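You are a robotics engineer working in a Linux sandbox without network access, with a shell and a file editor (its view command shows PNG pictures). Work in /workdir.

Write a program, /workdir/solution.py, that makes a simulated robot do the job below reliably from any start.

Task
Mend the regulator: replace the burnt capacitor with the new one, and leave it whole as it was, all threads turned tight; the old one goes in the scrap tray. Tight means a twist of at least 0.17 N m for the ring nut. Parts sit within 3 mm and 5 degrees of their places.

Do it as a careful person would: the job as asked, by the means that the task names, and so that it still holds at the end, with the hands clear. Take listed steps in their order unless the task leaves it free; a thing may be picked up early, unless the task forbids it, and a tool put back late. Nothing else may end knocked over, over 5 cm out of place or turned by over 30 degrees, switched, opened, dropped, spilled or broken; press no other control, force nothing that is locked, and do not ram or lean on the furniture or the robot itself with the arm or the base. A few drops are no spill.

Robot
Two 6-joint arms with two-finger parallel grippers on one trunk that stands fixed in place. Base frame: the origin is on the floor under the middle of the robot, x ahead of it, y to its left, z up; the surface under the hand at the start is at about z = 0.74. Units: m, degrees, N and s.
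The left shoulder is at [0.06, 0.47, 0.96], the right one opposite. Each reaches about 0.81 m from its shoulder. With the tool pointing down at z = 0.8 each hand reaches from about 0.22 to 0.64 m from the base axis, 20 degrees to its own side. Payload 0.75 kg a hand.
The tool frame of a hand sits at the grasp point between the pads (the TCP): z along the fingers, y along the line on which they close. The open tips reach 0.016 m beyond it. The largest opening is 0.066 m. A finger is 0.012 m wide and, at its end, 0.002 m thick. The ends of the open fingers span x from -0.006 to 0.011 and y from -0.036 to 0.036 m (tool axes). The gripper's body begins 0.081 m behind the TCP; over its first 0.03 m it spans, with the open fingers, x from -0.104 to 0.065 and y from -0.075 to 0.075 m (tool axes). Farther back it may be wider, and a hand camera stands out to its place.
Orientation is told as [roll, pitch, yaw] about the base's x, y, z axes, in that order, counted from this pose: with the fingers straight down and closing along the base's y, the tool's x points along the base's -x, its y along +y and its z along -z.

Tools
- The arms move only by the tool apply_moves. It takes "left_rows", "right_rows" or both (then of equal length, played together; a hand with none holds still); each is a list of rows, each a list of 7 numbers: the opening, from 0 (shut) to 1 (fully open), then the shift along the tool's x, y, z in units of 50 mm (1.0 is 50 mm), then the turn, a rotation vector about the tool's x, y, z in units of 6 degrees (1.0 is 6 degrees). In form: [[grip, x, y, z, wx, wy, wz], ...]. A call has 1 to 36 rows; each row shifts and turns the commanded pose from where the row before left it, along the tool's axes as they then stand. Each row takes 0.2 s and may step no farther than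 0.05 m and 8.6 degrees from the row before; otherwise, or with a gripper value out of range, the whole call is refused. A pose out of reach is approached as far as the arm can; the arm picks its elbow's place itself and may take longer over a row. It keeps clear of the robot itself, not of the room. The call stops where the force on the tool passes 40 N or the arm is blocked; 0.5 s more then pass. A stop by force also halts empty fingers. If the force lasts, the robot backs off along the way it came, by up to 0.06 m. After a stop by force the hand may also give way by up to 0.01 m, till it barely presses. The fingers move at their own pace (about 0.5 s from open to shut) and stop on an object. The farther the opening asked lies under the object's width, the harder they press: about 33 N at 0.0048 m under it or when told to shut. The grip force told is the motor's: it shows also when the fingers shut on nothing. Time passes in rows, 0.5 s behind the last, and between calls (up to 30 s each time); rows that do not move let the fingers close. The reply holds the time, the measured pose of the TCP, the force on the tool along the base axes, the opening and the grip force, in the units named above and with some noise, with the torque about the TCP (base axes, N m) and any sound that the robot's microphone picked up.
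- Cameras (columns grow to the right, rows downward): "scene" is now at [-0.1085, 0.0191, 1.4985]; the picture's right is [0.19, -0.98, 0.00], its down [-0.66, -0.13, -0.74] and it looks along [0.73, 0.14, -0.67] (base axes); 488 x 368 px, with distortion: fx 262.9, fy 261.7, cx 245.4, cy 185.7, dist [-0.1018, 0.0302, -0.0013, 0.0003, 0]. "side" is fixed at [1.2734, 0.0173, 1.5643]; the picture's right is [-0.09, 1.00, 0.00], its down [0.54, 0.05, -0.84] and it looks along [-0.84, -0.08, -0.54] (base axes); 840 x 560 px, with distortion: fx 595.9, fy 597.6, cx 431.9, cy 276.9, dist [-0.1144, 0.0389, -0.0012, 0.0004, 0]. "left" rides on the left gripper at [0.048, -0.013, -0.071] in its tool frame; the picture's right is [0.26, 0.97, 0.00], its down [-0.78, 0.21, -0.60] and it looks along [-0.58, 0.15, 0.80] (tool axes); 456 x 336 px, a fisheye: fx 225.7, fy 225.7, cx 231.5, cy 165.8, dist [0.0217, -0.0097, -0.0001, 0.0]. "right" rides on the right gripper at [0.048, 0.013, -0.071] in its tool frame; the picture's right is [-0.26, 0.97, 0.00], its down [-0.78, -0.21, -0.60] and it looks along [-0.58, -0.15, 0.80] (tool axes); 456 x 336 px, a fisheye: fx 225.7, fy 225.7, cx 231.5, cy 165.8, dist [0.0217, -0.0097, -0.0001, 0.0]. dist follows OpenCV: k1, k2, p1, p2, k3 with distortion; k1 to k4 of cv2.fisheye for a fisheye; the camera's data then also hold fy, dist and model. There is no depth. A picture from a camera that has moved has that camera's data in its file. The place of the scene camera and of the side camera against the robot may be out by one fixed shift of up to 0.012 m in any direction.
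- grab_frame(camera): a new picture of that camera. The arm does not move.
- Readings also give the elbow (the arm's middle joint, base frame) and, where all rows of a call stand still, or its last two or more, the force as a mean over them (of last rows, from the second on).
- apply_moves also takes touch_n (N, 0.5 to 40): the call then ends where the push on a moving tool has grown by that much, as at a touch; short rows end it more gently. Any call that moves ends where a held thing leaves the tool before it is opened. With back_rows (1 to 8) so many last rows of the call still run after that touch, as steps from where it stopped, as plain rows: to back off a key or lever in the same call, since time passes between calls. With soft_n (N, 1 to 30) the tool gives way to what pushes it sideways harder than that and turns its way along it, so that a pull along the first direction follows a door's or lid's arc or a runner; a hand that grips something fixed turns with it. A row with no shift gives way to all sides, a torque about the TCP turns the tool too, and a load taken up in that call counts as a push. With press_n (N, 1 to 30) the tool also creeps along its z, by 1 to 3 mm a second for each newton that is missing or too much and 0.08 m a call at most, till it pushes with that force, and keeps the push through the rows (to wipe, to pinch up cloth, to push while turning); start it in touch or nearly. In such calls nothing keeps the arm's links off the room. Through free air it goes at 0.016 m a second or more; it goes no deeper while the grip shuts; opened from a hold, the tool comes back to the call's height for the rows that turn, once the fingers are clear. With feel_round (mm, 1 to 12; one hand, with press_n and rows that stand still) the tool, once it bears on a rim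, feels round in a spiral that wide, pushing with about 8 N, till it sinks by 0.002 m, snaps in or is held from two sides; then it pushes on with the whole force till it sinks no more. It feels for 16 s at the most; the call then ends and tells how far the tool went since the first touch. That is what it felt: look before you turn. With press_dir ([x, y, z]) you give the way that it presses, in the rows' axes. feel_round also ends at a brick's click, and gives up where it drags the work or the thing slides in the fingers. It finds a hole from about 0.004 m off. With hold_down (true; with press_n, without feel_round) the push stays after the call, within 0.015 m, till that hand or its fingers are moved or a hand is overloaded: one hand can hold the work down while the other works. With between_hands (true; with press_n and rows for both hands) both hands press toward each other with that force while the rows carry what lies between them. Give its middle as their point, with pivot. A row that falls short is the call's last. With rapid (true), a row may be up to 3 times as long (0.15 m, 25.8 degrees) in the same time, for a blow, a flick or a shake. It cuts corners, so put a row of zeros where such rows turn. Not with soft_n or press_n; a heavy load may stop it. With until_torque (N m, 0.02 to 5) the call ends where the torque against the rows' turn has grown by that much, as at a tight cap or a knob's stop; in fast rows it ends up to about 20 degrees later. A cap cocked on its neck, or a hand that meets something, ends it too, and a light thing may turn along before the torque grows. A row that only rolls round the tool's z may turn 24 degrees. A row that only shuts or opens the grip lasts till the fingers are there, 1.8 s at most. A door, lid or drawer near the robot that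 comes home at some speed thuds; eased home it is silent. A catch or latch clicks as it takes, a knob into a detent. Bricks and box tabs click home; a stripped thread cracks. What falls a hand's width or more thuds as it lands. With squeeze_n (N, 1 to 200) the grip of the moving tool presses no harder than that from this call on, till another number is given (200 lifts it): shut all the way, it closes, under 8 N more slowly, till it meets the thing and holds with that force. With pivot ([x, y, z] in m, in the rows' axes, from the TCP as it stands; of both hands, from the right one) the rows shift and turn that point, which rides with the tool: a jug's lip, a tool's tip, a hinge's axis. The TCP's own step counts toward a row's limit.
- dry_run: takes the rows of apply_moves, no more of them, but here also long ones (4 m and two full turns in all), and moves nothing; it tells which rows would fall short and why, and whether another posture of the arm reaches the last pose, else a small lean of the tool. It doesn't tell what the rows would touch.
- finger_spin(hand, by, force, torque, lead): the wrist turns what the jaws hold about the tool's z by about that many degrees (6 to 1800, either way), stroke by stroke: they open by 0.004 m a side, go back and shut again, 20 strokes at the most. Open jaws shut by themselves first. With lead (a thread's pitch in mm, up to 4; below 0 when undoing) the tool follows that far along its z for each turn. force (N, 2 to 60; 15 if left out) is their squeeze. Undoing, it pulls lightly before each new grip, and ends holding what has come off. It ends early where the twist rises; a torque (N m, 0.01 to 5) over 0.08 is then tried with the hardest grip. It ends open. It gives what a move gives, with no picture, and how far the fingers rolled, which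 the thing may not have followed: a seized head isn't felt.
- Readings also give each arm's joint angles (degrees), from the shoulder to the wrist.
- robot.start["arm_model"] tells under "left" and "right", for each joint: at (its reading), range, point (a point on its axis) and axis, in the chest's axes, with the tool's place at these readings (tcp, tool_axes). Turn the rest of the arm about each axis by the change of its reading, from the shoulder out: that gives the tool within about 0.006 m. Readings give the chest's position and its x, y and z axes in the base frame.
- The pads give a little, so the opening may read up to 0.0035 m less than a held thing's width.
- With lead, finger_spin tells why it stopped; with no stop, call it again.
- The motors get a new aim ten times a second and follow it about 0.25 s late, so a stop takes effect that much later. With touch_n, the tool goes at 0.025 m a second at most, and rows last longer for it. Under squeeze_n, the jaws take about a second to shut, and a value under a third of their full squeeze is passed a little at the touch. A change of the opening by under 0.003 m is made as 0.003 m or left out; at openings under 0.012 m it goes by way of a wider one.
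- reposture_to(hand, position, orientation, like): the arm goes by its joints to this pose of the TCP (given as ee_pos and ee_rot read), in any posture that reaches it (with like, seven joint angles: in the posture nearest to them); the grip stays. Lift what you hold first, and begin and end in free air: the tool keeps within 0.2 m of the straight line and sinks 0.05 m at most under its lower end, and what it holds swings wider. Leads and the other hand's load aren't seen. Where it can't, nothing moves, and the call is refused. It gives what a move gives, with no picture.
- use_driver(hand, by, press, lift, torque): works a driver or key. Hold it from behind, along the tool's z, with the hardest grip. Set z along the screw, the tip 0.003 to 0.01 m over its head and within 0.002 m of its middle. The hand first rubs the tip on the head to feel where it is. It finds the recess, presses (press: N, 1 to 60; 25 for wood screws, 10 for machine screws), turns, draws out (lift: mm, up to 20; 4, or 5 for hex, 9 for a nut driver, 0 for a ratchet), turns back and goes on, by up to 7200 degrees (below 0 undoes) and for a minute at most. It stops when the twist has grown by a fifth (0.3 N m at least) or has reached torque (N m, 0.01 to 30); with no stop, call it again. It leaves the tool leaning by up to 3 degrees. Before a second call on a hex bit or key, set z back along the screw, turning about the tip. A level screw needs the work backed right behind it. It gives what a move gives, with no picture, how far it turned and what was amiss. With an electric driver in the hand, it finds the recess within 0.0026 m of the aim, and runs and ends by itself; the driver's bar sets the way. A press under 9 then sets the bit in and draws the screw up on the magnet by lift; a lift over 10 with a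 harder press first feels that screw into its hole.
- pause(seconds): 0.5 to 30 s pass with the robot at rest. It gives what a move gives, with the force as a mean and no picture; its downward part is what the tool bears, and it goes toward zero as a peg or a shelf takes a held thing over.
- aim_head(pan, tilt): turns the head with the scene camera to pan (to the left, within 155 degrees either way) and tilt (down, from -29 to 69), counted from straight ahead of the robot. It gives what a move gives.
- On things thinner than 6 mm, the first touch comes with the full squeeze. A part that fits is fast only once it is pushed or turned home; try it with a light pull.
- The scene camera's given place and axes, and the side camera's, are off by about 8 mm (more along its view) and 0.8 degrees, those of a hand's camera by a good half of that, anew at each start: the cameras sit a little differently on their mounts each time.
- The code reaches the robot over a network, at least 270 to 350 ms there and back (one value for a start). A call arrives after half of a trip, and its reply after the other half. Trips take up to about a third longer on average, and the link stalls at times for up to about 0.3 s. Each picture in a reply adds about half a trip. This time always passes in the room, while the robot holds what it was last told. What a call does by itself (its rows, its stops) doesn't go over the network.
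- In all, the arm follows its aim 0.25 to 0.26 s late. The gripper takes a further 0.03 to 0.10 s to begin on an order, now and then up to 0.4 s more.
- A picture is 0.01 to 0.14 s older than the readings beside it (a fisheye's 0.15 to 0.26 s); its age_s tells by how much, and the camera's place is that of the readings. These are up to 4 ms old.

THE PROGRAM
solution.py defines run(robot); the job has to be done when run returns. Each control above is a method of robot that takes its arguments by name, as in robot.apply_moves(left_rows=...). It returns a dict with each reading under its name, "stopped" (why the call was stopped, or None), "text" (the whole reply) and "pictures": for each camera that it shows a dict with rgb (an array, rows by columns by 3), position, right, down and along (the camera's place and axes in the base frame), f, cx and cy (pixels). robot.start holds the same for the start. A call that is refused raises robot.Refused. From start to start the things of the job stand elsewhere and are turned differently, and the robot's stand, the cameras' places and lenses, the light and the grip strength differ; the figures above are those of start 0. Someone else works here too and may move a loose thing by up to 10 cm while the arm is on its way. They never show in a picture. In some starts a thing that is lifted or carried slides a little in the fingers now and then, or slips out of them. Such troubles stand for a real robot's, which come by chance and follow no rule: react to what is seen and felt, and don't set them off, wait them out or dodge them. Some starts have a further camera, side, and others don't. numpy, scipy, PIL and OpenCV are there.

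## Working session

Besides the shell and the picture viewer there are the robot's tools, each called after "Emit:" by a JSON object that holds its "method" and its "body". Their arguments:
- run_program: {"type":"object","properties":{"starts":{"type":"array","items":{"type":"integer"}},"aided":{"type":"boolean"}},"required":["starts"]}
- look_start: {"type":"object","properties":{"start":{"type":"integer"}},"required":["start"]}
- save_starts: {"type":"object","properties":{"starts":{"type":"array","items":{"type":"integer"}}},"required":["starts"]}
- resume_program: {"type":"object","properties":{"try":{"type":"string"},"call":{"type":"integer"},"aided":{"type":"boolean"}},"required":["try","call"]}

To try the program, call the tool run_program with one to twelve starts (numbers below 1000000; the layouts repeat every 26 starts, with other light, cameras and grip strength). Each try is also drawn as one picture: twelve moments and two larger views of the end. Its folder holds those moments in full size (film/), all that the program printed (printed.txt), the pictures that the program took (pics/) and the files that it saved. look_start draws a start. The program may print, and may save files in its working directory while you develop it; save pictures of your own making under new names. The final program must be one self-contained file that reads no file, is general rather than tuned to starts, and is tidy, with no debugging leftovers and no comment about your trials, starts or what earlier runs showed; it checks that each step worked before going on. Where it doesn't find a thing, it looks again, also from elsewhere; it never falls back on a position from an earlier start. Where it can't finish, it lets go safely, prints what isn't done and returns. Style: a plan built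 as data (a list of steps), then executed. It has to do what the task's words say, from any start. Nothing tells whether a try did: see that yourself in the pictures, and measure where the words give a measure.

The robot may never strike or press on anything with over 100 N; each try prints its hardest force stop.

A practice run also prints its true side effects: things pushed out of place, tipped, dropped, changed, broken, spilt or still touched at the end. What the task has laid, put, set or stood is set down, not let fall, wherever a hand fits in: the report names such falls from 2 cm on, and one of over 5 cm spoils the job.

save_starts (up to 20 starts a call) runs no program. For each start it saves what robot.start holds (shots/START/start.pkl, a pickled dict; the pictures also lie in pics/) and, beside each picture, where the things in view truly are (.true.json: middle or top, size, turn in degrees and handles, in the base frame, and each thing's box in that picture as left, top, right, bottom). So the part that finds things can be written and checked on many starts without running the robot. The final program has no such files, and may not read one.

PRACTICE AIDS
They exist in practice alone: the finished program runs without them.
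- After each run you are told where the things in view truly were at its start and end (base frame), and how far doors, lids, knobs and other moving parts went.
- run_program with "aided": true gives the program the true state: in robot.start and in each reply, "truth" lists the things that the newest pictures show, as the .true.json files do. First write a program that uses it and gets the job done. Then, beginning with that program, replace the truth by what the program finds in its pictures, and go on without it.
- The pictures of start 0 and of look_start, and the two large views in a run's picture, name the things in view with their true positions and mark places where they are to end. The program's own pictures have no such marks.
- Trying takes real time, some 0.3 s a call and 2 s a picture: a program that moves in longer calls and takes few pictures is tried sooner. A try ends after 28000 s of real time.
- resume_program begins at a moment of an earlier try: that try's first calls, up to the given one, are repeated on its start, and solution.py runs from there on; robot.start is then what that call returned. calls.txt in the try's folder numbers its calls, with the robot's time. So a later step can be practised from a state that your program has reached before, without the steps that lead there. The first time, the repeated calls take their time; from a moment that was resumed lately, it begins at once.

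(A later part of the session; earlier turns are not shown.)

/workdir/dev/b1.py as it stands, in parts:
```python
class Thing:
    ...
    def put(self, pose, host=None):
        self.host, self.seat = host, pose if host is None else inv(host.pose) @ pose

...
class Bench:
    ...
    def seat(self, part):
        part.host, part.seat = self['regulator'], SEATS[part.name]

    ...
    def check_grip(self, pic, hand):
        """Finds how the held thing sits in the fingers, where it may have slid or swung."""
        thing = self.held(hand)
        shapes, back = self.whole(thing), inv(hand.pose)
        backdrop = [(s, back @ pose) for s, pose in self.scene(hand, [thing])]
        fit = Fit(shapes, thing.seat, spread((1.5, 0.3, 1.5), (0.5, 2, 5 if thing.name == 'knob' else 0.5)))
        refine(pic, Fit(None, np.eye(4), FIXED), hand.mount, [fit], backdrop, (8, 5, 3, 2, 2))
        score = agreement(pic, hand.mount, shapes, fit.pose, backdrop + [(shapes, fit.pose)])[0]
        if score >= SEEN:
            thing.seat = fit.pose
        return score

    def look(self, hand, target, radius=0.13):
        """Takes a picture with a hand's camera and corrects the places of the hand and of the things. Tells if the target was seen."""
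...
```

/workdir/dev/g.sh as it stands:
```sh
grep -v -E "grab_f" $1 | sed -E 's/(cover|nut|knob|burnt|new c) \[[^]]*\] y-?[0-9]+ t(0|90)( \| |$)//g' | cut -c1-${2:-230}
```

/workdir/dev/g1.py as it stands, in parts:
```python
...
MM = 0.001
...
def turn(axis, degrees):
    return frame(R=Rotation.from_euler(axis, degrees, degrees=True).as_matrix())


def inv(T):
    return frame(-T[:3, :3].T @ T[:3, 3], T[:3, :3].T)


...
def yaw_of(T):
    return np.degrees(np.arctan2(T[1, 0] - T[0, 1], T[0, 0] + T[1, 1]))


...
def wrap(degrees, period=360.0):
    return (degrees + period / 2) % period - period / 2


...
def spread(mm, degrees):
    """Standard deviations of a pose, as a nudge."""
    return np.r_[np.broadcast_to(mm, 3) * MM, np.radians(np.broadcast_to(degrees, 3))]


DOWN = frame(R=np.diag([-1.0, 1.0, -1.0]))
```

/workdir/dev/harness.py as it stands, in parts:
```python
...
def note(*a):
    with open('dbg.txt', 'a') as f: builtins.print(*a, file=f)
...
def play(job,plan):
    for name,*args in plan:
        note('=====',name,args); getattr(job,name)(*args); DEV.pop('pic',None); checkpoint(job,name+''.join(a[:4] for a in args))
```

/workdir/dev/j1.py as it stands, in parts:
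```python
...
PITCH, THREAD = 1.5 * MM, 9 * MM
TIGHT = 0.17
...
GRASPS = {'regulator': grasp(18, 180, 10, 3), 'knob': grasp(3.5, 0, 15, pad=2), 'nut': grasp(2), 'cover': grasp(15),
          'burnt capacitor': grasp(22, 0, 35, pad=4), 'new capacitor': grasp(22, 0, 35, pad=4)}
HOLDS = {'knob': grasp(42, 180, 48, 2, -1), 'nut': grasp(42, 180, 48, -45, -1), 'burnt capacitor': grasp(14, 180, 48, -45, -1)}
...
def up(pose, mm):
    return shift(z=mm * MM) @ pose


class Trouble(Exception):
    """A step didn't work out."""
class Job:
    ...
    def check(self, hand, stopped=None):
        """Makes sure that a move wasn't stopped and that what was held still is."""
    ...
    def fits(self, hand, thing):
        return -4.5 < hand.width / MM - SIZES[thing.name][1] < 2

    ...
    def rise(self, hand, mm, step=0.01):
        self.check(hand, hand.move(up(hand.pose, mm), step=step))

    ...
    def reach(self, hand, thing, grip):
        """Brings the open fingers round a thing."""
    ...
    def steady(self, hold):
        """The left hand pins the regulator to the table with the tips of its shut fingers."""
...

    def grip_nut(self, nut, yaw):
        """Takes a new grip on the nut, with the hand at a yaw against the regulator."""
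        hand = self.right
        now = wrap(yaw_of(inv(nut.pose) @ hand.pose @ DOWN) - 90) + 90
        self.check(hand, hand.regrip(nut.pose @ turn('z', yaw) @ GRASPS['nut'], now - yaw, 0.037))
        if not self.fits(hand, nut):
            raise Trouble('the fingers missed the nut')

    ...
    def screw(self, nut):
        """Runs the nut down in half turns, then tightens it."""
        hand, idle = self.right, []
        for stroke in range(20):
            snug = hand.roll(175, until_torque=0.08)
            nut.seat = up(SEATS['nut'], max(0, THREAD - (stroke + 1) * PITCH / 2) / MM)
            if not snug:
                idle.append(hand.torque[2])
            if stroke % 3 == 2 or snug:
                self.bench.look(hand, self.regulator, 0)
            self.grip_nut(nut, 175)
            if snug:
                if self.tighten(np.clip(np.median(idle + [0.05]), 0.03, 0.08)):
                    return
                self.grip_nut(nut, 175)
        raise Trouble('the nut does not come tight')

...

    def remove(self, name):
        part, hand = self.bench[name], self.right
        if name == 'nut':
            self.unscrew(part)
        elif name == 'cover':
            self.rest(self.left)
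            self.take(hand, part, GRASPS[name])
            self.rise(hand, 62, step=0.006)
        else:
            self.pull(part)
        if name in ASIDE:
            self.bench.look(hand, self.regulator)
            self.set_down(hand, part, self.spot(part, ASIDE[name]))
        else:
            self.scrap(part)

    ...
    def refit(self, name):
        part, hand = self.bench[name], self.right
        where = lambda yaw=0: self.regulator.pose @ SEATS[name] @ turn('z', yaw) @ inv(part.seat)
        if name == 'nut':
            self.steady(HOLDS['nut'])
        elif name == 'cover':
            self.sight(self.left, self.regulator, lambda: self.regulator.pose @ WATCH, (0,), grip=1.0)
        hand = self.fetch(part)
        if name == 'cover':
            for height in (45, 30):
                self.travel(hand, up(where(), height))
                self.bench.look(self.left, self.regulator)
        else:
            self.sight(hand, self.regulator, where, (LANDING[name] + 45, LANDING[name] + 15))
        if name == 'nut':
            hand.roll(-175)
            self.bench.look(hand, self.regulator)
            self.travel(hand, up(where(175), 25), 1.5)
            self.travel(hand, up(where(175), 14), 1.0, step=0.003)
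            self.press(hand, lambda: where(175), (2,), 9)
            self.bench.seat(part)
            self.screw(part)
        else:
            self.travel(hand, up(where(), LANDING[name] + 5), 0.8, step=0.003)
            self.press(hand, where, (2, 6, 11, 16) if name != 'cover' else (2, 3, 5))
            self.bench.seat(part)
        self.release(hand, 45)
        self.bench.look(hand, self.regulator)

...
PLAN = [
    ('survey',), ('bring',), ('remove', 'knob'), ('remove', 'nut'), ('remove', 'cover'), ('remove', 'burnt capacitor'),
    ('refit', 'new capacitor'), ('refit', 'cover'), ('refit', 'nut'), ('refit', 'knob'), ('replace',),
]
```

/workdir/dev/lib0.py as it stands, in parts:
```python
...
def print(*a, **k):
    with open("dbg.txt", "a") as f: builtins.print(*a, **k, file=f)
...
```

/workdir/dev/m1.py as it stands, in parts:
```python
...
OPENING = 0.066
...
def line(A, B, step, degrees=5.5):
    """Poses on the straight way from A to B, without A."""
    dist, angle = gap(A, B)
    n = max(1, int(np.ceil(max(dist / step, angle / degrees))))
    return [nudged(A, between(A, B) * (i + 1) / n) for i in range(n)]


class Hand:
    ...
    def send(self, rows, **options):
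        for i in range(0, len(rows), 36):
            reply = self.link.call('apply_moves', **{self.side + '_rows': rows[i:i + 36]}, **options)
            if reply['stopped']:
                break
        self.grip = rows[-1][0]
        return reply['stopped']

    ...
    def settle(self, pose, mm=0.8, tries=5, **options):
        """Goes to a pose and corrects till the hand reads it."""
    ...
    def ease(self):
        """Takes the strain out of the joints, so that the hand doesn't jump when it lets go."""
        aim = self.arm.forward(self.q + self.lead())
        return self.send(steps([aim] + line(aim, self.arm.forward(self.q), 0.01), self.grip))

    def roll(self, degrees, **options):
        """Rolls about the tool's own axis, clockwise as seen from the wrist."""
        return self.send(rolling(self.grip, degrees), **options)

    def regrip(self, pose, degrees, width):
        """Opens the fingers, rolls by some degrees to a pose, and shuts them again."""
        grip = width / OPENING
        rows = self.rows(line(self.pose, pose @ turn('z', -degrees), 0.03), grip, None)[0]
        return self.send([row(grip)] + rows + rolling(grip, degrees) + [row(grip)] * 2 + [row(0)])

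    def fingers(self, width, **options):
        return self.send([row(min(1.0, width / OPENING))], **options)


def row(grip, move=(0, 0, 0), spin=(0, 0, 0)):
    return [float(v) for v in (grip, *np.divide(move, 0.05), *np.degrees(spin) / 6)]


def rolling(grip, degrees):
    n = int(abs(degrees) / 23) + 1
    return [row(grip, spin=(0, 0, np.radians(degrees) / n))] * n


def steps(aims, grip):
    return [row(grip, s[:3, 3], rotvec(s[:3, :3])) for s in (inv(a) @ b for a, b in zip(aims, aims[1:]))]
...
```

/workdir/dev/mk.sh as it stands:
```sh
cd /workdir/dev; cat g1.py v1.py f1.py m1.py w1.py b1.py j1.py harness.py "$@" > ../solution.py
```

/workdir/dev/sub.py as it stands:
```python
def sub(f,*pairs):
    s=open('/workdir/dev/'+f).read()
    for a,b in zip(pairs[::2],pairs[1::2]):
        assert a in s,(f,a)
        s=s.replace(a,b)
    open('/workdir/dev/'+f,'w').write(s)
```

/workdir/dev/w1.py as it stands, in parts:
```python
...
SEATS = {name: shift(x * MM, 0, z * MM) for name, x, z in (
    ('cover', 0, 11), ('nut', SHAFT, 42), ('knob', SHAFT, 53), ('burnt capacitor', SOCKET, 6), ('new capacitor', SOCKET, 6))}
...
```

```bash
cd /workdir; grep -l finger_spin runs/*/calls.txt; cat dev/sub.py; sed -n 1,40p runs/025_start0/dbg.txt | cut -c1-220; cat runs/027_start0/printed.txt | head; ls runs/027_start0 | head -30
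```

```text
runs/012_start0/calls.txt
def sub(f,*pairs):
    s=open('/workdir/dev/'+f).read()
    for a,b in zip(pairs[::2],pairs[1::2]):
        assert a in s,(f,a)
        s=s.replace(a,b)
    open('/workdir/dev/'+f,'w').write(s)
#285 grab_f t=None camera=right  
     T: cover seat[0 1 0] y0 t0 | new c seat[ 0  0 -1] y0 t0 | nut seat[-5 -1 30] y-10 t0 | knob [ 295 -139  740] y-94 t0 | burnt [434 -31 768] y-118 t90 | regul [307 -22 740] y-89 t0
     grip nut 0.42 moved [-0.  -0.  -0.1  0.  -0.8  0. ] seat [ 0.7 -0.1 17.2]
     look right regulator True {'board': 0.82, 'tray': 0.41, 'regul': 0.57, 'knob': 0.56} off [ 8.8 -8.5  0.4 -0.9  1.8 -3.4] rel [-2.  -0.2  0.4  0.  -0.2 -0.2] err [ 6.8 -3.3 -0.1]
   at [-4.  -1.5 29.5][-0.  -1.9 -0.1]
#286 apply_ t=544.3 R9 [312.3 -51.4 827.3][ 0.2  0.6 80.8] F[ -5.2 -10.7   0.3] T[ 25 -14   2] w23.7 g33   
   at [-3.  -2.  28.1][  0.3  -0.6 169.6]
#287 grab_f t=None camera=right  
     T: cover seat[0 1 0] y0 t0 | new c seat[ 0  0 -1] y0 t0 | nut seat[-4 -1 28] y160 t2 | knob [ 295 -139  740] y-94 t0 | burnt [434 -31 768] y-118 t90 | regul [307 -22 740] y-89 t0
     grip nut 0.45 moved [-0.1 -0.1  1.1 -0.   0.6 -0. ] seat [ 0.6 -0.2 18.3]
     look right regulator True {'board': 0.56, 'tray': 0.54, 'regul': 0.78} off [ 9.  -7.4  1.  -0.9  1.9 -3.1] rel [-0.3 -0.2  0.6 -0.1  0.1  0.3] err [ 7.1 -2.6 -0. ]
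   at [-3.4 -2.1 27.6][  0.4   0.  169.9]
#288 apply_ t=546.8 R4 [314.3 -54.5 824.4][ 0.   0.8 81.6] F[ 7.5 13.  -4.1] T[-26  20  -2] w23.7 g33   
   at [ 0.8 -0.2 24. ][  0.2   0.2 170.4]
#289 apply_ t=549.0 R7 [314.6 -54.4 813.7][ 0.   0.7 81.6] F[0.  1.1 3.7] T[-26  20  -9] w23.7 g33   
   at [ 0.6  0.1 13.4][  0.2   0.1 170.3]
#290 grab_f t=None camera=left  
     T: cover seat[0 1 0] y0 t0 | new c seat[ 0  0 -1] y0 t0 | nut seat[ 0  0 14] y160 t2 | knob [ 295 -139  740] y-94 t0 | burnt [434 -31 768] y-118 t90 | regul [307 -22 740] y-89 t0
#291 apply_ t=551.7 R7 [314.1 -54.8 807.8][-0.2  0.8 81.2] F[ 0.  -2.2  9.6] T[-15  51  -9] w23.7 g33   
   at [ 1.1 -0.4  7.5][ -0.1   0.2 169.9]
#292 grab_f t=None camera=left  
     T: cover seat[-1  0  0] y0 t0 | new c seat[ 0  0 -1] y0 t0 | nut seat[ 0 -1  9] y159 t0 | knob [ 295 -139  740] y-94 t0 | burnt [434 -31 768] y-118 t90 | regul [307 -23 740] y-89 t0
== checkpoint 292 on
#293 apply_ t=553.8 R4 [314.9 -55.2 807.6][-0.9  0.2 21.5] F[-4.8 -8.1  9.3] T[18 -1  4] w23.7 g34   
   at [ 1.3 -0.1  7.3][ -0.7  -0.4 110.2]
#294 grab_f t=None camera=left  
     T: cover seat[-1  0  0] y0 t0 | new c seat[ 0  0 -1] y0 t0 | nut seat[ 0 -1  9] y99 t0 | knob [ 295 -139  740] y-94 t0 | burnt [434 -31 768] y-118 t90 | regul [307 -23 740] y-89 t0
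#295 apply_ t=556.0 R4 [315.1 -55.8 807. ][ -0.8  -0.8 -38.4] F[1.1 0.1 8.8] T[-5 -8 10] w23.5 g33   
   at [ 1.4 -0.   6.7][-0.6 -1.3 50.4]
#296 grab_f t=None camera=left  
     T: cover seat[0 0 0] y0 t0 | new c seat[ 0  0 -1] y0 t0 | nut seat[ 0 -1  8] y39 t0 | knob [ 295 -139  740] y-94 t0 | burnt [434 -31 768] y-118 t90 | regul [307 -22 740] y-89 t0
#297 apply_ t=558.0 R4 [314.1 -56.3 806.6][  0.3  -1.1 -98.5] F[1.2 1.7 9.2] T[-36  38   1] w23.5 g33   
   at [ 1.5 -0.5  6.3][ 0.5 -1.6 -9.8]
#298 grab_f t=None camera=left  
     T: cover seat[0 0 0] y0 t0 | new c seat[ 0  0 -1] y0 t0 | nut seat[0 0 8] y-21 t0 | knob [ 295 -139  740] y-94 t0 | burnt [434 -31 768] y-118 t90 | regul [307 -22 740] y-89 t0
#299 apply_ t=559.7 R2 [314.2 -56.2 806.7][  0.2  -1.  -98.8] F[ 1.   3.5 -3.3] T[-39  22   6] w23.5 g33   
#300 apply_ t=561.0 R1 [314.4 -55.1 806.8][  0.3  -0.7 -98.8] F[ 1.1  3.6 -3.4] T[-33   5   5] w35.4 g0   
#301 apply_ t=563.6 R9 [314.9 -54.2 808.4][-0.4  0.5 80.6] F[ 3.5  5.7 -3. ] T[-26  14  -3] w35.4 g0   
#302 grab_f t=None camera=right  
     T: cover seat[0 0 0] y0 t0 | new c seat[ 0  0 -1] y0 t0 | nut seat[0 0 8] y-21 t0 | knob [ 295 -139  740] y-94 t0 | burnt [434 -31 768] y-118 t90 | regul [307 -22 740] y-89 t0
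calls.txt
ck_408_tight.pkl
ck_421_hover.pkl
ck_438_knob.pkl
dbg.txt
film
film.png
k_368.pkl
k_371.pkl
k_384.pkl
k_397.pkl
k_408.pkl
k_410.pkl
k_412.pkl
k_419.pkl
k_421.pkl
k_438.pkl
k_443.pkl
k_445.pkl
k_456.pkl
k_467.pkl
l_368.jpg
l_371.jpg
l_384.jpg
l_397.jpg
l_408.jpg
l_410.jpg
l_412.jpg
l_419.jpg
l_421.jpg
```

```bash
cd /workdir; cat > /tmp/e.py <<'EOF'
import sys; sys.path.insert(0,'/workdir/dev')
from sub import sub
sub('m1.py','''    def regrip(self, pose, degrees, width):
        """Opens the fingers, rolls by some degrees to a pose, and shuts them again."""
        grip = width / OPENING
        rows = self.rows(line(self.pose, pose @ turn('z', -degrees), 0.03), grip, None)[0]
        return self.send([row(grip)] + rows + rolling(grip, degrees) + [row(grip)] * 2 + [row(0)])

''','',
'''        return self.send(rolling(self.grip, degrees), **options)''','''        n = int(abs(degrees) / 20.1) + 1
        return self.send([row(self.grip, spin=(0, 0, np.radians(degrees) / n))] * n, **options)''',
'''def rolling(grip, degrees):
    n = int(abs(degrees) / 23) + 1
    return [row(grip, spin=(0, 0, np.radians(degrees) / n))] * n


''','')
sub('b1.py',"spread((1.5, 0.3, 1.5), (0.5, 2, 5 if thing.name == 'knob' else 0.5))","spread((1.5, 0.3, 1.5), (0.5, 2, 0.1))")
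s=open('/workdir/dev/j1.py').read()
a=s.index('    def grip_nut'); b=s.index('    def remove(')
s=s[:a]+'''    def grip_nut(self, nut, yaw, look):
        """Takes a new grip on the nut, with the hand at a yaw against the regulator.
        The camera sees the regulator well only from the far end of a stroke."""
        hand = self.right
        now = wrap(yaw_of(inv(nut.pose) @ hand.pose @ DOWN) - 90) + 90
        if not hand.grip:
            hand.ease()
            hand.fingers(0.037)
        if look and now > 120 > yaw:
            self.bench.look(hand, self.regulator, 0)
        if abs(now - yaw) > 8:
            self.check(hand, hand.roll(now - yaw))
        if look and yaw > 120:
            self.bench.look(hand, self.regulator, 0)
        self.check(hand, hand.settle(nut.pose @ turn('z', yaw) @ GRASPS['nut'], 1.5, 3))
        hand.fingers(0)
        if not self.fits(hand, nut):
            raise Trouble('the fingers missed the nut')

    def unscrew(self, nut):
        hand = self.right
        self.steady(HOLDS['nut'])
        self.reach(hand, nut, GRASPS['nut'])
        for stroke in range(14):
            self.grip_nut(nut, 0, stroke % 3 == 1)
            self.check(hand, hand.roll(-178))
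            nut.seat = up(SEATS['nut'], min(THREAD, (stroke + 1) * PITCH / 2) / MM)
        self.grip_nut(nut, 0, False)
        nut.put(nut.pose, hand)
        nut.seat[1, 3] = 0.0
        self.rise(hand, 24, step=0.004)

    def screw(self, nut):
        """Runs the nut down in half turns, then tightens it."""
        hand, idle = self.right, []
        for stroke in range(20):
            snug = hand.roll(175, until_torque=0.08)
            nut.seat = up(SEATS['nut'], max(0, THREAD - (stroke + 1) * PITCH / 2) / MM)
            if not snug:
                idle.append(hand.torque[2])
            self.grip_nut(nut, 175, stroke % 3 == 0 or snug)
            if snug:
                if self.tighten(nut, np.clip(np.median(idle + [0.05]), 0.03, 0.08)):
                    return
                self.grip_nut(nut, 175, True)
        raise Trouble('the nut does not come tight')

    def tighten(self, nut, friction):
        """Turns on in small steps till the twist is well above what is asked, or the fingers slip. Tells if it is tight."""
        hand, twists = self.right, []
        for _ in range(10):
            self.check(hand, hand.roll(6))
            if not self.fits(hand, nut):
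                return False
            twists.append(hand.torque[2] - friction)
            if len(twists) > 2 and np.mean(twists[-3:]) > TIGHT + 0.08:
                return True
        return np.mean(twists[-5:]) > TIGHT + 0.03

'''+s[b:]
open('/workdir/dev/j1.py','w').write(s)
sub('j1.py',"THREAD - (stroke + 1) * PITCH / 2) / MM)\n            if not","THREAD - (stroke + 1) * PITCH / 2) / MM)\n            if not",
"            self.bench.seat(part)\n            self.screw(part)","            self.bench.seat(part)\n            part.seat = up(part.seat, THREAD / MM)\n            self.screw(part)")
EOF
python /tmp/e.py; cat > dev/x1.py <<'EOF'
def run(robot):
    j=Job(robot)
    try: play(j,PLAN)
    except Exception: note(traceback.format_exc()); print(traceback.format_exc())
EOF
sh dev/mk.sh x1.py; cat dev/t21.py; time python dev/t21.py 0 1 2 3 4 5 6 7 8 9 10 11 12 2>&1 | cut -c1-200
```

```text
exec(open('/workdir/dev/off.py').read())
import json,glob
ims=[]
for st in map(int,sys.argv[1:]):
    r=FakeRobot(st); b=Bench(Link(r)); pic=Picture(r.start['pictures']['scene'])
    tr=json.load(open(glob.glob(f'/workdir/shots/{st}/pics/*side.true.json')[0])); tp=tposes(tr if isinstance(tr,list) else tr['things'])
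    out=''
    for name,z,rad,sw in (('board',.74,.3,20),('regulator',.764,.33,180),('tray',.764,.33,90),('new capacitor',.764,.33,90)):
        t0=time.time(); around=standing(.55,.1,z,-90) if name=='board' else shift(z=z-.74)@b['board'].pose
        p,sc=b.search(pic,pic.told,b[name],around,rad,sw,None,[z]); b[name].put(p)
        out+=f" | {name[:5]} {sc:.2f} {mmdeg(between(tp[name],p))[[0,1,5]] if name in tp else None} {time.time()-t0:.1f}s"
    L=b.link.hands[0]
    b.picture=lambda h: (lambda p:without_fingers(p,h.mount,h.width))(Picture(r.start['pictures'][h.side]))
    for h in b.link.hands:
        ok=b.look(h,b['regulator']); out+=f"\n     {h.side} {ok} {mmdeg(between(h.read,h.pose))} "+' '.join(f"{n[:5]} {mmdeg(between(tp[n],b[n].pose))[[0,1,5]]}" for n in ('board','regulator','tray','new capacitor') if n in tp)
        ims.append(draw(b.picture(h),h.pose@h.mount,b.scene(h),sc=1))
    print(st,out,flush=True)
grid(ims,4)
Traceback (most recent call last):
  File "/workdir/dev/t21.py", line 11, in <module>
    out+=f" | {name[:5]} {sc:.2f} {mmdeg(between(tp[name],p))[[0,1,5]] if name in tp else None} {time.time()-t0:.1f}s"
                                         ~~~~~~~^^^^^^^^^^^^
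  File "<string>", line 52, in between
TypeError: tuple indices must be integers or slices, not tuple
real	0m1.022s
user	0m1.012s
sys	0m0.078s
```

```bash
cd /workdir; sed -i 's/tp=tposes(tr if isinstance(tr,list) else tr\[.things.\])/tp={n:p for n,(p,t) in tposes(tr if isinstance(tr,list) else tr["things"]).items()}/' dev/t21.py; time python dev/t21.py $(seq 0 25) 2>&1 | grep -v '^  ' | cut -c1-200
```

```text
0  | board 0.72 [13.5 -7.5 -0. ] 0.4s | regul 0.67 [16.5 -6.2 -0.3] 1.6s | tray 0.63 [13.9 -5.7 -0.2] 0.3s | new c 0.82 [15.1 -6.2  2.7] 0.7s
1  | board 0.66 [-0.9 16.9  0.6] 0.4s | regul 0.67 [ 3.8 14.1  0.4] 2.4s | tray 0.70 [ 8.3 11.1  0.2] 0.3s | new c 0.77 [ 7.2 11.9 -2.6] 0.7s
2  | board 0.67 [ -3.9 -11.6  -0.1] 0.3s | regul 0.62 [  1.8 -10.7  -1.4] 1.5s | tray 0.66 [ -4.9 -13.7   0. ] 0.2s | new c 0.72 [ -0.9 -13.    0.6] 0.4s
3  | board 0.69 [ 8.1 -5.  -1. ] 0.3s | regul 0.62 [10.9 -4.6 -0. ] 1.6s | tray 0.63 [-3.3 -2.7 -2. ] 0.2s | new c 0.70 [ 6.8 -3.7 -1.2] 0.5s
4  | board 0.64 [-1.6  7.   0.4] 0.4s | regul 0.69 [2.8 6.7 0.5] 1.6s | tray 0.63 [0.  6.  1.2] 0.3s | new c 0.84 [1.1 6.3 0.5] 0.7s
5  | board 0.71 [ 1.5  7.8 -0. ] 0.4s | regul 0.64 [2.7 7.1 0.3] 1.4s | tray 0.65 [-3.5  8.2 -1.5] 0.3s | new c 0.85 [-1.   7.3  0.6] 0.6s
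6  | board 0.71 [ 2.  17.   0.6] 0.4s | regul 0.68 [ 6.2 17.   0.2] 1.6s | tray 0.63 [ 7.4 15.1 -0.5] 0.2s | new c 0.76 [ 5.7 16.3  2.8] 0.5s
7  | board 0.66 [-7.  19.1  0.2] 0.3s | regul 0.64 [-3.3 17.6  0.3] 1.7s | tray 0.68 [-4.4 16.6  1.6] 0.2s | new c 0.79 [-5.3 17.3  1.2] 0.5s
8  | board 0.73 [10.1 -4.2 -0.4] 0.4s | regul 0.67 [14.5 -2.4  0.3] 1.6s | tray 0.27 [-24.4  -8.3  -1.6] 0.2s | new c 0.71 [  3.8 -12.2 -81. ] 0.5s
9  | board 0.75 [-3.3 -8.8  0.6] 0.3s | regul 0.64 [ 2.  -9.   0.3] 1.5s | tray 0.68 [ -6.3 -10.   -1. ] 0.2s | new c 0.78 [ -0.2 -10.6  -1. ] 0.4s
10  | board 0.68 [ 7.5  0.2 -0.6] 0.3s | regul 0.63 [10.1 -1.4 -1.4] 1.5s | tray 0.61 [ 9.8 -4.1 -4. ] 0.2s | new c 0.73 [ 8.6 -2.  -2.9] 0.5s
11  | board 0.71 [-19.6   2.2   0.6] 0.3s | regul 0.67 [-16.    1.4   0.5] 1.9s | tray 0.75 [-15.1  -0.8   0.3] 0.3s | new c 0.78 [-12.9   0.3  -0.9] 0.7s
12  | board 0.67 [15.1 13.3  0. ] 0.4s | regul 0.66 [16.2  9.1  0.2] 1.4s | tray 0.57 [43.8 13.3 83.8] 0.2s | new c 0.78 [19.3  7.7  3. ] 0.4s
13  | board 0.58 [11.2  2.5 -0.1] 0.3s | regul 0.66 [14.1  1.7  0.1] 1.6s | tray 0.73 [ 7.1  1.4 -0.3] 0.2s | new c 0.70 [9.5 1.8 1. ] 0.5s
14  | board 0.75 None 0.3s | regul 0.67 [-4.7 -1.1  0.4] 1.6s | tray 0.69 [-3.3 -5.5 -1.5] 0.2s | new c 0.83 [-2.7 -3.2  0.7] 0.5s
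15  | board 0.66 [-5.8 -3.4  0.6] 0.4s | regul 0.65 [-4.5 -6.2  0.9] 1.3s | tray 0.64 [-9.5 -5.5  0.1] 0.2s | new c 0.79 [-5.1 -5.5 -0.2] 0.6s
16  | board 0.64 [ 4.1 11.2  0.3] 0.3s | regul 0.69 [9.3 6.  0. ] 1.6s | tray 0.72 [ 8.2  6.3 -0.8] 0.2s | new c 0.77 [ 5.8  6.7 -2. ] 0.5s
17  | board 0.68 [-1.8  4.1  0.7] 0.4s | regul 0.67 [1.9 1.7 0.6] 2.0s | tray 0.74 [ 2.4  1.3 -0.1] 0.3s | new c 0.82 [ 1.6  1.  -1.5] 0.7s
18  | board 0.69 [-0.2  0.4 -0.1] 0.5s | regul 0.69 [ 1.2 -1.2  0.3] 1.5s | tray 0.56 [-4.9 -2.8  3.8] 0.3s | new c 0.83 [-2.1 -1.1 -2.1] 0.6s
19  | board 0.63 [19.2  7.5  0.6] 0.4s | regul 0.70 [24.2  4.2  0.5] 1.5s | tray 0.74 [27.2  1.6  0.4] 0.3s | new c 0.79 [24.6  3.1 -1.5] 0.6s
20  | board 0.68 [ 7.6 13.   0.6] 0.3s | regul 0.69 [14.5 11.   1.3] 1.4s | tray 0.76 [19.1  6.2 -0.4] 0.2s | new c 0.79 [18.2  8.4  0.3] 0.6s
21  | board 0.67 [-8.2  4.7  0.7] 0.3s | regul 0.68 [-5.4  2.7  0.9] 1.5s | tray 0.75 [-1.9  1.  -0.3] 0.2s | new c 0.80 [-5.7  2.8 -2. ] 0.5s
22  | board 0.65 [-0.2 17.3  0.6] 0.4s | regul 0.71 [ 4.  15.2  0.7] 1.5s | tray 0.64 [ 4.  12.4  1.2] 0.3s | new c 0.82 [ 4.  14.7 -2.3] 0.7s
23  | board 0.68 [-7.4 13.3  0.3] 0.4s | regul 0.68 [-3.1  9.2  0.2] 1.4s | tray 0.73 [-4.6 10.1 -0.1] 0.3s | new c 0.78 [-4.1  8.8 -2.4] 0.6s
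24  | board 0.63 [ 4.1 13.9 -1.2] 0.4s | regul 0.70 [ 8.  12.9 -1.3] 1.8s | tray 0.72 [ 1.3 11.2 -1.2] 0.3s | new c 0.83 [ 2.1 13.  -2.9] 0.7s
25  | board 0.71 [-2.3 -8.2  0.3] 0.2s | regul 0.69 [-2.  -8.2  0.8] 1.4s | tray 0.75 [-6.3 -9.5  0.6] 0.2s | new c 0.80 [-3.1 -8.3 -0.8] 0.4s
real	2m29.842s
user	2m29.405s
sys	0m0.570s
```

Emit:
{"method": "run_program", "body": {"starts": [1,2,6], "aided": true}}

```text
start 1: the program ran to its end; ended at 697 s after 313 calls; force stops 0; side effects: regulator base was pushed out of place; ring nut is still touched; regulator cover is still touched; picture: runs/028_start1/film.png
truly, at the start (base frame, m): regulator cover middle [0.442, 0.015, 0.79], turned -90.0 degrees; new capacitor middle [0.427, -0.125, 0.781], turned -90.0 degrees; ring nut middle [0.442, -0.015, 0.81], turned -90.0 degrees; speed knob middle [0.442, -0.015, 0.825], turned -90.0 degrees; scrap tray top [0.442, -0.22, 0.768], turned -90.0 degrees; scrap tray middle [0.442, -0.22, 0.776], turned -90.0 degrees; regulator base middle [0.442, 0.015, 0.795], turned -90.0 degrees; brown job board middle [0.527, 0.015, 0.755], turned -90.0 degrees
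truly, at the end (base frame, m): regulator cover middle [0.285, -0.03, 0.777], turned -72.0 degrees; new capacitor middle [0.317, -0.013, 0.761], turned -93.0 degrees; ring nut middle [0.241, -0.012, 0.931], turned -101.0 degrees; speed knob middle [0.294, -0.161, 0.748], turned -92.0 degrees; burnt capacitor middle [0.438, -0.222, 0.777], turned -136.0 degrees; scrap tray top [0.442, -0.22, 0.768], turned -90.0 degrees; regulator base middle [0.316, -0.035, 0.771], turned -93.0 degrees; brown job board middle [0.527, 0.015, 0.755], turned -90.0 degrees; scrap tray middle [0.442, -0.22, 0.776], turned -90.0 degrees
Traceback (most recent call last):
  File "solution.py", line 1307, in run
    try: play(j,PLAN)
         ~~~~^^^^^^^^
  File "solution.py", line 1304, in play
    note('=====',name,args); getattr(job,name)(*args); DEV.pop('pic',None); checkpoint(job,name+''.join(a[:4] for a in args))
                             ~~~~~~~~~~~~~~~~~^^^^^^^
  File "solution.py", line 1175, in refit
    self.sight(hand, self.regulator, where, (LANDING[name] + 45, LANDING[name] + 15))
    ~~~~~~~~~~^^^^^^^^^^^^^^^^^^^^^^^^^^^^^^^^^^^^^^^^^^^^^^^^^^^^^^^^^^^^^^^^^^^^^^^
  File "solution.py", line 951, in sight
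    raise Trouble(f'the {thing.name} could not be made out')
<run_path>.Trouble: the regulator could not be made out

start 2: the program ran to its end; ended at 451 s after 227 calls; force stops 0; side effects: regulator base was pushed out of place; picture: runs/028_start2/film.png
truly, at the start (base frame, m): regulator cover middle [0.492, 0.165, 0.79], turned -90.0 degrees; new capacitor middle [0.477, 0.025, 0.781], turned -90.0 degrees; ring nut middle [0.492, 0.135, 0.81], turned -90.0 degrees; speed knob middle [0.492, 0.135, 0.825], turned -90.0 degrees; scrap tray top [0.492, -0.07, 0.768], turned -90.0 degrees; scrap tray middle [0.492, -0.07, 0.776], turned -90.0 degrees; regulator base middle [0.492, 0.165, 0.795], turned -90.0 degrees; brown job board middle [0.577, 0.165, 0.755], turned -90.0 degrees
truly, at the end (base frame, m): regulator cover middle [0.301, -0.287, 0.755], turned -90.0 degrees; new capacitor middle [0.472, 0.117, 0.773], turned 78.0 degrees; ring nut middle [0.303, -0.191, 0.744], turned -125.0 degrees; speed knob middle [0.301, -0.14, 0.748], turned -89.0 degrees; burnt capacitor middle [0.481, -0.089, 0.777], turned -104.0 degrees; scrap tray top [0.492, -0.07, 0.768], turned -90.0 degrees; brown job board middle [0.577, 0.165, 0.755], turned -90.0 degrees; scrap tray middle [0.492, -0.07, 0.776], turned -90.0 degrees; regulator base middle [0.318, -0.027, 0.771], turned -90.0 degrees; leaflet middle [0.854, 0.185, 0.873], turned -90.0 degrees
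Traceback (most recent call last):
  File "solution.py", line 1307, in run
    try: play(j,PLAN)
         ~~~~^^^^^^^^
  File "solution.py", line 1304, in play
    note('=====',name,args); getattr(job,name)(*args); DEV.pop('pic',None); checkpoint(job,name+''.join(a[:4] for a in args))
                             ~~~~~~~~~~~~~~~~~^^^^^^^
  File "solution.py", line 1169, in refit
    hand = self.fetch(part)
  File "solution.py", line 1144, in fetch
    self.take(hand, part, grip)
    ~~~~~~~~~^^^^^^^^^^^^^^^^^^
  File "solution.py", line 989, in take
    raise Trouble(f'the fingers missed the {thing.name}')
<run_path>.Trouble: the fingers missed the new capacitor

start 6: the program ran to its end; ended at 997 s after 543 calls; force stops 0; side effects: none; picture: runs/028_start6/film.png
truly, at the start (base frame, m): regulator cover middle [0.542, 0.215, 0.79], turned -90.0 degrees; new capacitor middle [0.527, 0.075, 0.781], turned -90.0 degrees; ring nut middle [0.542, 0.185, 0.81], turned -90.0 degrees; speed knob middle [0.542, 0.185, 0.825], turned -90.0 degrees; scrap tray top [0.542, -0.02, 0.768], turned -90.0 degrees; scrap tray middle [0.542, -0.02, 0.776], turned -90.0 degrees; regulator base middle [0.542, 0.215, 0.795], turned -90.0 degrees; brown job board middle [0.627, 0.215, 0.755], turned -90.0 degrees
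truly, at the end (base frame, m): regulator cover middle [0.542, 0.213, 0.79], turned -91.0 degrees; new capacitor middle [0.542, 0.235, 0.785], turned -91.0 degrees; speed knob middle [0.541, 0.183, 0.825], turned -96.0 degrees; burnt capacitor middle [0.529, -0.043, 0.777], turned -51.0 degrees; scrap tray top [0.542, -0.02, 0.768], turned -90.0 degrees; regulator base middle [0.542, 0.213, 0.795], turned -91.0 degrees; brown job board middle [0.627, 0.215, 0.755], turned -90.0 degrees; scrap tray middle [0.542, -0.02, 0.776], turned -90.0 degrees
```

```bash
cd /workdir; sh dev/g.sh runs/028_start1/dbg.txt 210 | awk '/===== refit \[.cover/{p=1} p' | head -90
```

```text
===== refit ['cover']
#240 apply_ t=481.1 L18 [315.   94.5 808.8][ 0.  54.4 88.4] F[-4.7  5.3  5.1] T[ 29 -16   8] w66.0 g0   
     T: new c seat[ 0  0 -1] y0 t0 | regul [314 -33 740] y-93 t0
     look left regulator True {'board': 0.68, 'regul': 0.49} off [ 0.5 18.1  0.9  1.   0.4  2.4] rel [-6.2  1.1  2.2 -0.4  0.1  0.8] err [-1.1 16.4  1.8]
#242 apply_ t=485.9 R15 [ 296.6 -283.6  845.7][  0.4   1.1 -87.8] F[ 7.3  6.4 -5.7] T[ 22 -13 -15] w65.8 g0   
     T: new c seat[ 0  0 -1] y0 t0 | regul [314 -33 740] y-93 t0
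     search cover [ 301.2 -295.4  740. ][  0.    0.  -90.1] 0.8
     look right cover True {'cover': 0.8} off [18.4  9.4 -1.3 -2.5 -2.   2.5] rel [-8.6 -4.8 -2.9 -0.5  0.6  2.8] err [17.9 10.3 -0.1]
#244 apply_ t=492.2 R5 [ 298.4 -296.4  793.7][ -0.2  -0.5 -89.6] F[2.  1.5 4.4] T[-8 26 -3] w65.8 g0   
     T: new c seat[ 0  0 -1] y0 t0 | regul [314 -33 740] y-93 t0
     look right cover True {'cover': 0.86} off [18.4 10.2 -0.6 -1.9 -1.4  3. ] rel [ 0.9  1.   3.2 -0.3  0.1 -0.1] err [17.4 10.7  0. ]
#246 apply_ t=494.6 R4 [ 299.  -297.1  791. ][ -0.6  -0.5 -90. ] F[-3.1 -1.6  3.9] T[-10  29  -5] w65.8 g0   
#247 apply_ t=496.2 R4 [ 301.4 -295.5  794.1][  0.1   0.1 -89.8] F[ 5.7  5.3 -6.3] T[-19  19   9] w65.8 g0   
#248 apply_ t=497.8 R4 [ 300.9 -294.9  793. ][  0.1   0.1 -90. ] F[-1.   0.1  3.1] T[ 11 -24   3] w65.8 g0   
#249 apply_ t=499.8 R6 [ 299.2 -296.6  770.2][ -0.2  -0.3 -90.5] F[ 0.7 -0.6  5.2] T[-9 22 -8] w65.8 g0   
#250 apply_ t=501.4 R4 [ 300.6 -294.5  770.8][  0.3   0.3 -89.8] F[ 2.3  1.5 -6.4] T[-11  16   0] w65.8 g0   
#251 apply_ t=503.2 R1 [ 300.9 -294.1  771. ][  0.5   0.3 -90. ] F[3.2 2.  0.4] T[ -6  28 -12] w56.8 g33   
#252 apply_ t=505.6 R8 [ 304.6 -291.4  796.4][  1.3   0.9 -89.7] F[-1.4 -1.5 -9.6] T[ 15 -14  -8] w56.8 g33   
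#253 apply_ t=509.6 R16 [310.9 -22.  821.5][ -0.2  -0.9 -91.3] F[-5.4 -7.6  2.8] T[-19  14   0] w56.8 g33   
     T: cover seat[  0 -10  37] y2 t2 | new c seat[ 0  0 -1] y0 t0 | regul [314 -33 740] y-93 t0
     search regulator [313.3 -16.3 740. ][  0.    0.  -91.2] 0.43
     look left regulator True {'board': 0.58, 'regul': 0.43} off [ 0.9 18.   0.6  1.3  0.3  2.1] rel [ 0.2 -0.1 -0.3  0.1  0.2 -0.3] err [-0.7 16.5  1.8]
#255 apply_ t=515.9 R4 [313.6 -14.5 813.3][  0.8   0.7 -91.3] F[-3.3 -7.3  3. ] T[-23  14   2] w56.8 g33   
     T: cover seat[-9 -7 30] y2 t0 | new c seat[ 0  0 -1] y0 t0 | regul [314 -33 740] y-93 t0
     look left regulator True {'board': 0.55, 'regul': 0.47, 'cover': 0.31} off [ 0.7 17.3  1.   1.2  0.2  2. ] rel [-0.3  0.3  0.3  0.  -0.1 -0.5] err [-0.7 15.5  2.1]
#257 apply_ t=519.1 R7 [314.7 -15.1 807.8][  0.5   0.7 -91.1] F[ 9.1 14.5 -2.5] T[-19  21  -2] w56.8 g33   
#258 apply_ t=520.7 R4 [313.9 -15.6 808.2][  0.7   0.4 -91.1] F[ 9.2 15.1 -7.5] T[21 -1 -3] w56.8 g33   
#259 apply_ t=522.3 R4 [313.  -17.  808.1][  0.6   0.2 -91.1] F[ 6.2 10.2 -3.8] T[31 -7  2] w56.8 g33   
#260 apply_ t=524.0 R4 [312.9 -17.1 807.9][  0.6   0.3 -91.1] F[5.8 9.6 2.7] T[-18 -12   3] w56.8 g33   
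#261 apply_ t=525.6 R4 [313.  -17.3 808. ][  0.4   0.4 -90.6] F[ -7.3 -11.6   2.2] T[ 18 -21   5] w56.8 g32   
#262 apply_ t=527.2 R4 [313.2 -17.1 807.9][  0.5   0.3 -91. ] F[ -6.3 -10.6   3.7] T[ -5 -14   7] w56.8 g33   
#263 apply_ t=529.9 R9 [314.4 -14.  807.1][  0.9   1.3 -91.2] F[ 2.5  3.7 13.9] T[-16 -17 -11] w56.8 g33   
#264 apply_ t=532.8 R10 [314.6 -14.2 807.3][  0.9   1.1 -90.8] F[-3.6 -5.4  7.3] T[ 23 -25  -5] w56.8 g33   
#265 apply_ t=535.6 R10 [314.7 -13.8 806.9][  1.2   1.  -90.7] F[-3.  -6.  16.7] T[ 31 -48   2] w56.8 g33   
#266 apply_ t=537.2 R4 [316.2 -12.3 807.5][  1.5   1.5 -90.7] F[ 5.9 10.2 -5. ] T[-18  19  -8] w56.8 g33   
#267 apply_ t=538.2 R1 [316.4 -12.2 807.7][  1.5   1.6 -90.7] F[ 3.4  5.7 -5.9] T[18  3 -7] w66.0 g0   
#268 apply_ t=540.7 R8 [316.3 -14.5 848.2][  1.4   1.  -91.1] F[ 2.2  2.2 -7.7] T[29  0 -5] w66.0 g0   
     T: cover seat[ -6 -16  -8] y3 t34 | new c seat[ 0  0 -1] y0 t0 | regul [314 -33 740] y-93 t0
     search regulator [373.6  73.6 764. ][   0.     0.  -137.9] 0.23
     look right regulator False {} off [13.6 15.5 -2.6 -1.6 -3.1  1.5] rel [0. 0. 0. 0. 0. 0.] err [-0.7 15.5  2.1]
== checkpoint 269 refitcove
===== refit ['nut']
#270 apply_ t=549.6 L5 [317.8  95.3 827.4][-0.4 54.7 88.1] F[  6.8  -5.4 -10.1] T[-25  14  -8] w66.0 g0   
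#271 apply_ t=551.8 L7 [314.3  40.5 835.1][ 0.2 47.9 89.4] F[-3.9  5.8  2.3] T[-21  22 -13] w66.0 g0   
     T: cover seat[ -6 -16  -8] y3 t34 | new c seat[ 0  0 -1] y0 t0 | regul [314 -33 740] y-93 t0
     search regulator [296.8 -15.5 740. ][  0.    0.  -90.1] 0.38
     look left regulator True {'board': 0.44, 'regul': 0.41} off [ 2.  14.1 -0.5  1.   0.5  1.8] rel [ 5.9  1.  -0.9 -0.5  0.  -0.2] err [-3.7 17.3  2.1]
#273 apply_ t=560.7 L4 [313.5  36.4 815.4][-0.3 48.4 89.1] F[-0.1 -1.3  9.9] T[ 16 -20   9] w0.0 g26   
#274 apply_ t=563.0 L7 [310.9  42.2 794.4][-0.2 47.7 88.9] F[-1.8  1.4  5. ] T[ 17 -12  24] w0.0 g26   
#275 apply_ t=564.6 L4 [311.2  41.9 797.8][-0.1 47.9 89.1] F[ 1.7 -2.2 -6.5] T[ 20 -20  11] w0.0 g25   
#276 apply_ t=567.5 L10 [306.2  47.2 777.5][ 1.5 46.1 89.8] F[ 1.7 -1.6  2.9] T[-19  18  -7] w0.0 g26   
#277 apply_ t=570.5 R11 [ 293.6 -187.2  822.6][  0.1   0.8 -89.8] F[1.2 2.1 4.8] T[-19  13   9] w66.0 g0   
     T: cover seat[ -2 -29 -11] y19 t35 | new c seat[ 0  0 -1] y0 t0 | regul [316 -35 740] y-93 t0
     search nut [ 310.6 -193.7  740. ][  0.   0. -80.] 0.75
     look right nut True {'nut': 0.75} off [22.1 20.5  1.2 -2.  -2.6  2.5] rel [ -6.1 -18.1   0.5   0.5  -0.4  -0.3] err [21.7 20.3 32. ]
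#279 apply_ t=574.1 R4 [ 310.4 -194.9  818.8][ -0.1   0.  -90.1] F[-7.  -6.8  1.1] T[ 14 -21   4] w66.0 g0   
     T: cover seat[ -2 -30 -11] y20 t35 | new c seat[ 0  0 -1] y0 t0 | regul [316 -35 740] y-93 t0
     look right nut True {'nut': 0.73} off [22.7 20.   0.8 -2.2 -2.4  2.5] rel [-1.8 -0.2  0.2 -0.  -0.1 -0. ] err [21.7 19.4 32. ]
#281 apply_ t=576.6 R5 [ 309.5 -196.   780.5][ -0.   -0.  -89.6] F[1.4 1.8 5.3] T[-20  14   5] w66.0 g0   
     T: cover seat[ -3 -30 -11] y20 t35 | new c seat[ 0  0 -1] y0 t0 | regul [316 -35 740] y-93 t0
     look right nut True {'nut': 0.72} off [22.5 20.1 -0.7 -2.  -2.2  2.9] rel [ 1.6  0.8  1.4  0.  -0.  -0. ] err [21.5 20.  32. ]
#283 apply_ t=579.4 R6 [ 311.9 -194.4  758.4][  0.1   0.1 -90.2] F[-5.2 -5.2  4.6] T[-24  13  14] w43.0 g0   
#284 apply_ t=581.0 R4 [ 311.7 -194.2  758.4][  0.1   0.1 -90.2] F[ 5.2  4.2 -4. ] T[-9  2  9] w43.0 g0   
#285 apply_ t=582.6 R4 [ 310.1 -194.7  758. ][  0.1  -0.1 -90.1] F[ 6.5  7.5 -6.1] T[-9 19 -9] w43.0 g0   
#286 apply_ t=583.8 R1 [ 309.9 -194.6  758.1][  0.2  -0.1 -89.9] F[3.5 3.1 0.1] T[  7  -4 -14] w23.5 g33   
#287 apply_ t=586.2 R8 [ 311.6 -191.7  784.6][  0.8   0.8 -89.9] F[ 0.  -0.7 -8.9] T[ 23 -13 -13] w23.5 g33   
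#288 apply_ t=589.3 R11 [309.7 -48.7 855.4][  0.1  -0.7 -90.7] F[ -7.1 -12.4  -0.3] T[ 22 -18   2] w23.5 g33   
     T: cover seat[ -3 -30 -11] y20 t35 | new c seat[ 0  0 -1] y0 t0 | nut seat[  0 -18  50] y-29 t1 | regul [316 -35 740] y-93 t0
     grip nut 0.47 moved [ 0.7 -0.1  1.  -0.  -0.6 -0. ] seat [ 1.3 -0.1 19.1]
     search regulator [325.2 -35.7 740. ][  0.    0.  -92.7] 0.24
     look right regulator False {} off [15.6 16.2  1.  -2.2 -3.7  1.2] rel [0. 0. 0. 0. 0. 0.] err [-5.7 19.3  2.1]
#290 apply_ t=598.0 R5 [310.3 -47.  908.7][  0.1   0.  -90.9] F[-0.1  1.3 -7.3] T[ 13 -24   2] w23.5 g33   
     T: cover seat[ -3 -30 -11] y20 t35 | new c seat[ 0  0 -1] y0 t0 | nut [297 -60 884] y-122 t1 | regul [316 -35 740] y-93 t0
     grip nut 0.59 moved [ 0.  -0.  -0.   0.  -0.7  0. ] seat [ 1.4 -0.1 19.1]
     search regulator [347.6  32.7 740. ][   0.     0.  -110.3] 0.21
     look right regulator False {} off [15.6 14.7  2.7 -2.3 -3.9  0.6] rel [0. 0. 0. 0. 0. 0.] err [-5.7 19.3  2.1]
#292 apply_ t=608.3 R8 [259.7   1.9 950.5][  0.1   0.9 -90.7] F[ -6.5 -14.8  -3.6] T[ 19 -13  -2] w23.5 g33   
     T: cover seat[ -3 -30 -11] y20 t35 | new c seat[ 0  0 -1] y0 t0 | nut [249  -9 925] y-121 t1 | regul [316 -35 740] y-93 t0
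     grip nut 0.63 moved [ 0.  -0.   0.1  0.  -0.2  0. ] seat [ 1.4 -0.2 19.2]
     search regulator [331.8  35.3 740. ][  0.    0.  -50.5] 0.21
     look right regulator False {} off [12.4 13.6  2.6 -1.9 -4.3 -0.2] rel [0. 0. 0. 0. 0. 0.] err [-5.7 19.3  2.1]
#294 apply_ t=616.4 R9 [258.6 -98.1 951.5][  0.1   1.7 -91.1] F[ 7.4 13.3 -0.8] T[-25   2   9] w23.5 g33   
     T: cover seat[ -3 -30 -11] y21 t35 | new c seat[ 0  0 -1] y0 t0 | nut [ 244 -114  921] y-122 t2 | regul [316 -35 740] y-93 t0
     grip nut 0.63 moved [-0.1  0.   0.   0.  -0.4  0. ] seat [ 1.3 -0.2 19.2]
     search regulator [301.  -13.4 740. ][  0.    0.  -72.8] 0.41
     look right regulator True {'regul': 0.41} off [17.6 17.4  6.3 -2.1 -3.8  0.8] rel [-14.8 -15.   -1.   -0.1   0.1 -18. ] err [-15.1  21.5  20.1]
#296 apply_ t=624.8 R9 [310.8 -43.3 860.5][  0.1   1.7 -72.8] F[ -7.2 -11.3   1.4] T[ 9  4 -2] w23.5 g33   
     T: cover seat[ -3 -31 -11] y21 t35 | new c seat[ 0  0 -1] y0 t0 | nut seat[ -7 -18  56] y-11 t2 | regul [316 -35 740] y-93 t0
     grip nut 0.64 moved [-0.2 -0.1  0.3 -0.   0.2 -0. ] seat [ 1.1 -0.2 19.5]
     search regulator [348.7  47.8 740. ][   0.     0.  -119.4] 0.27
```

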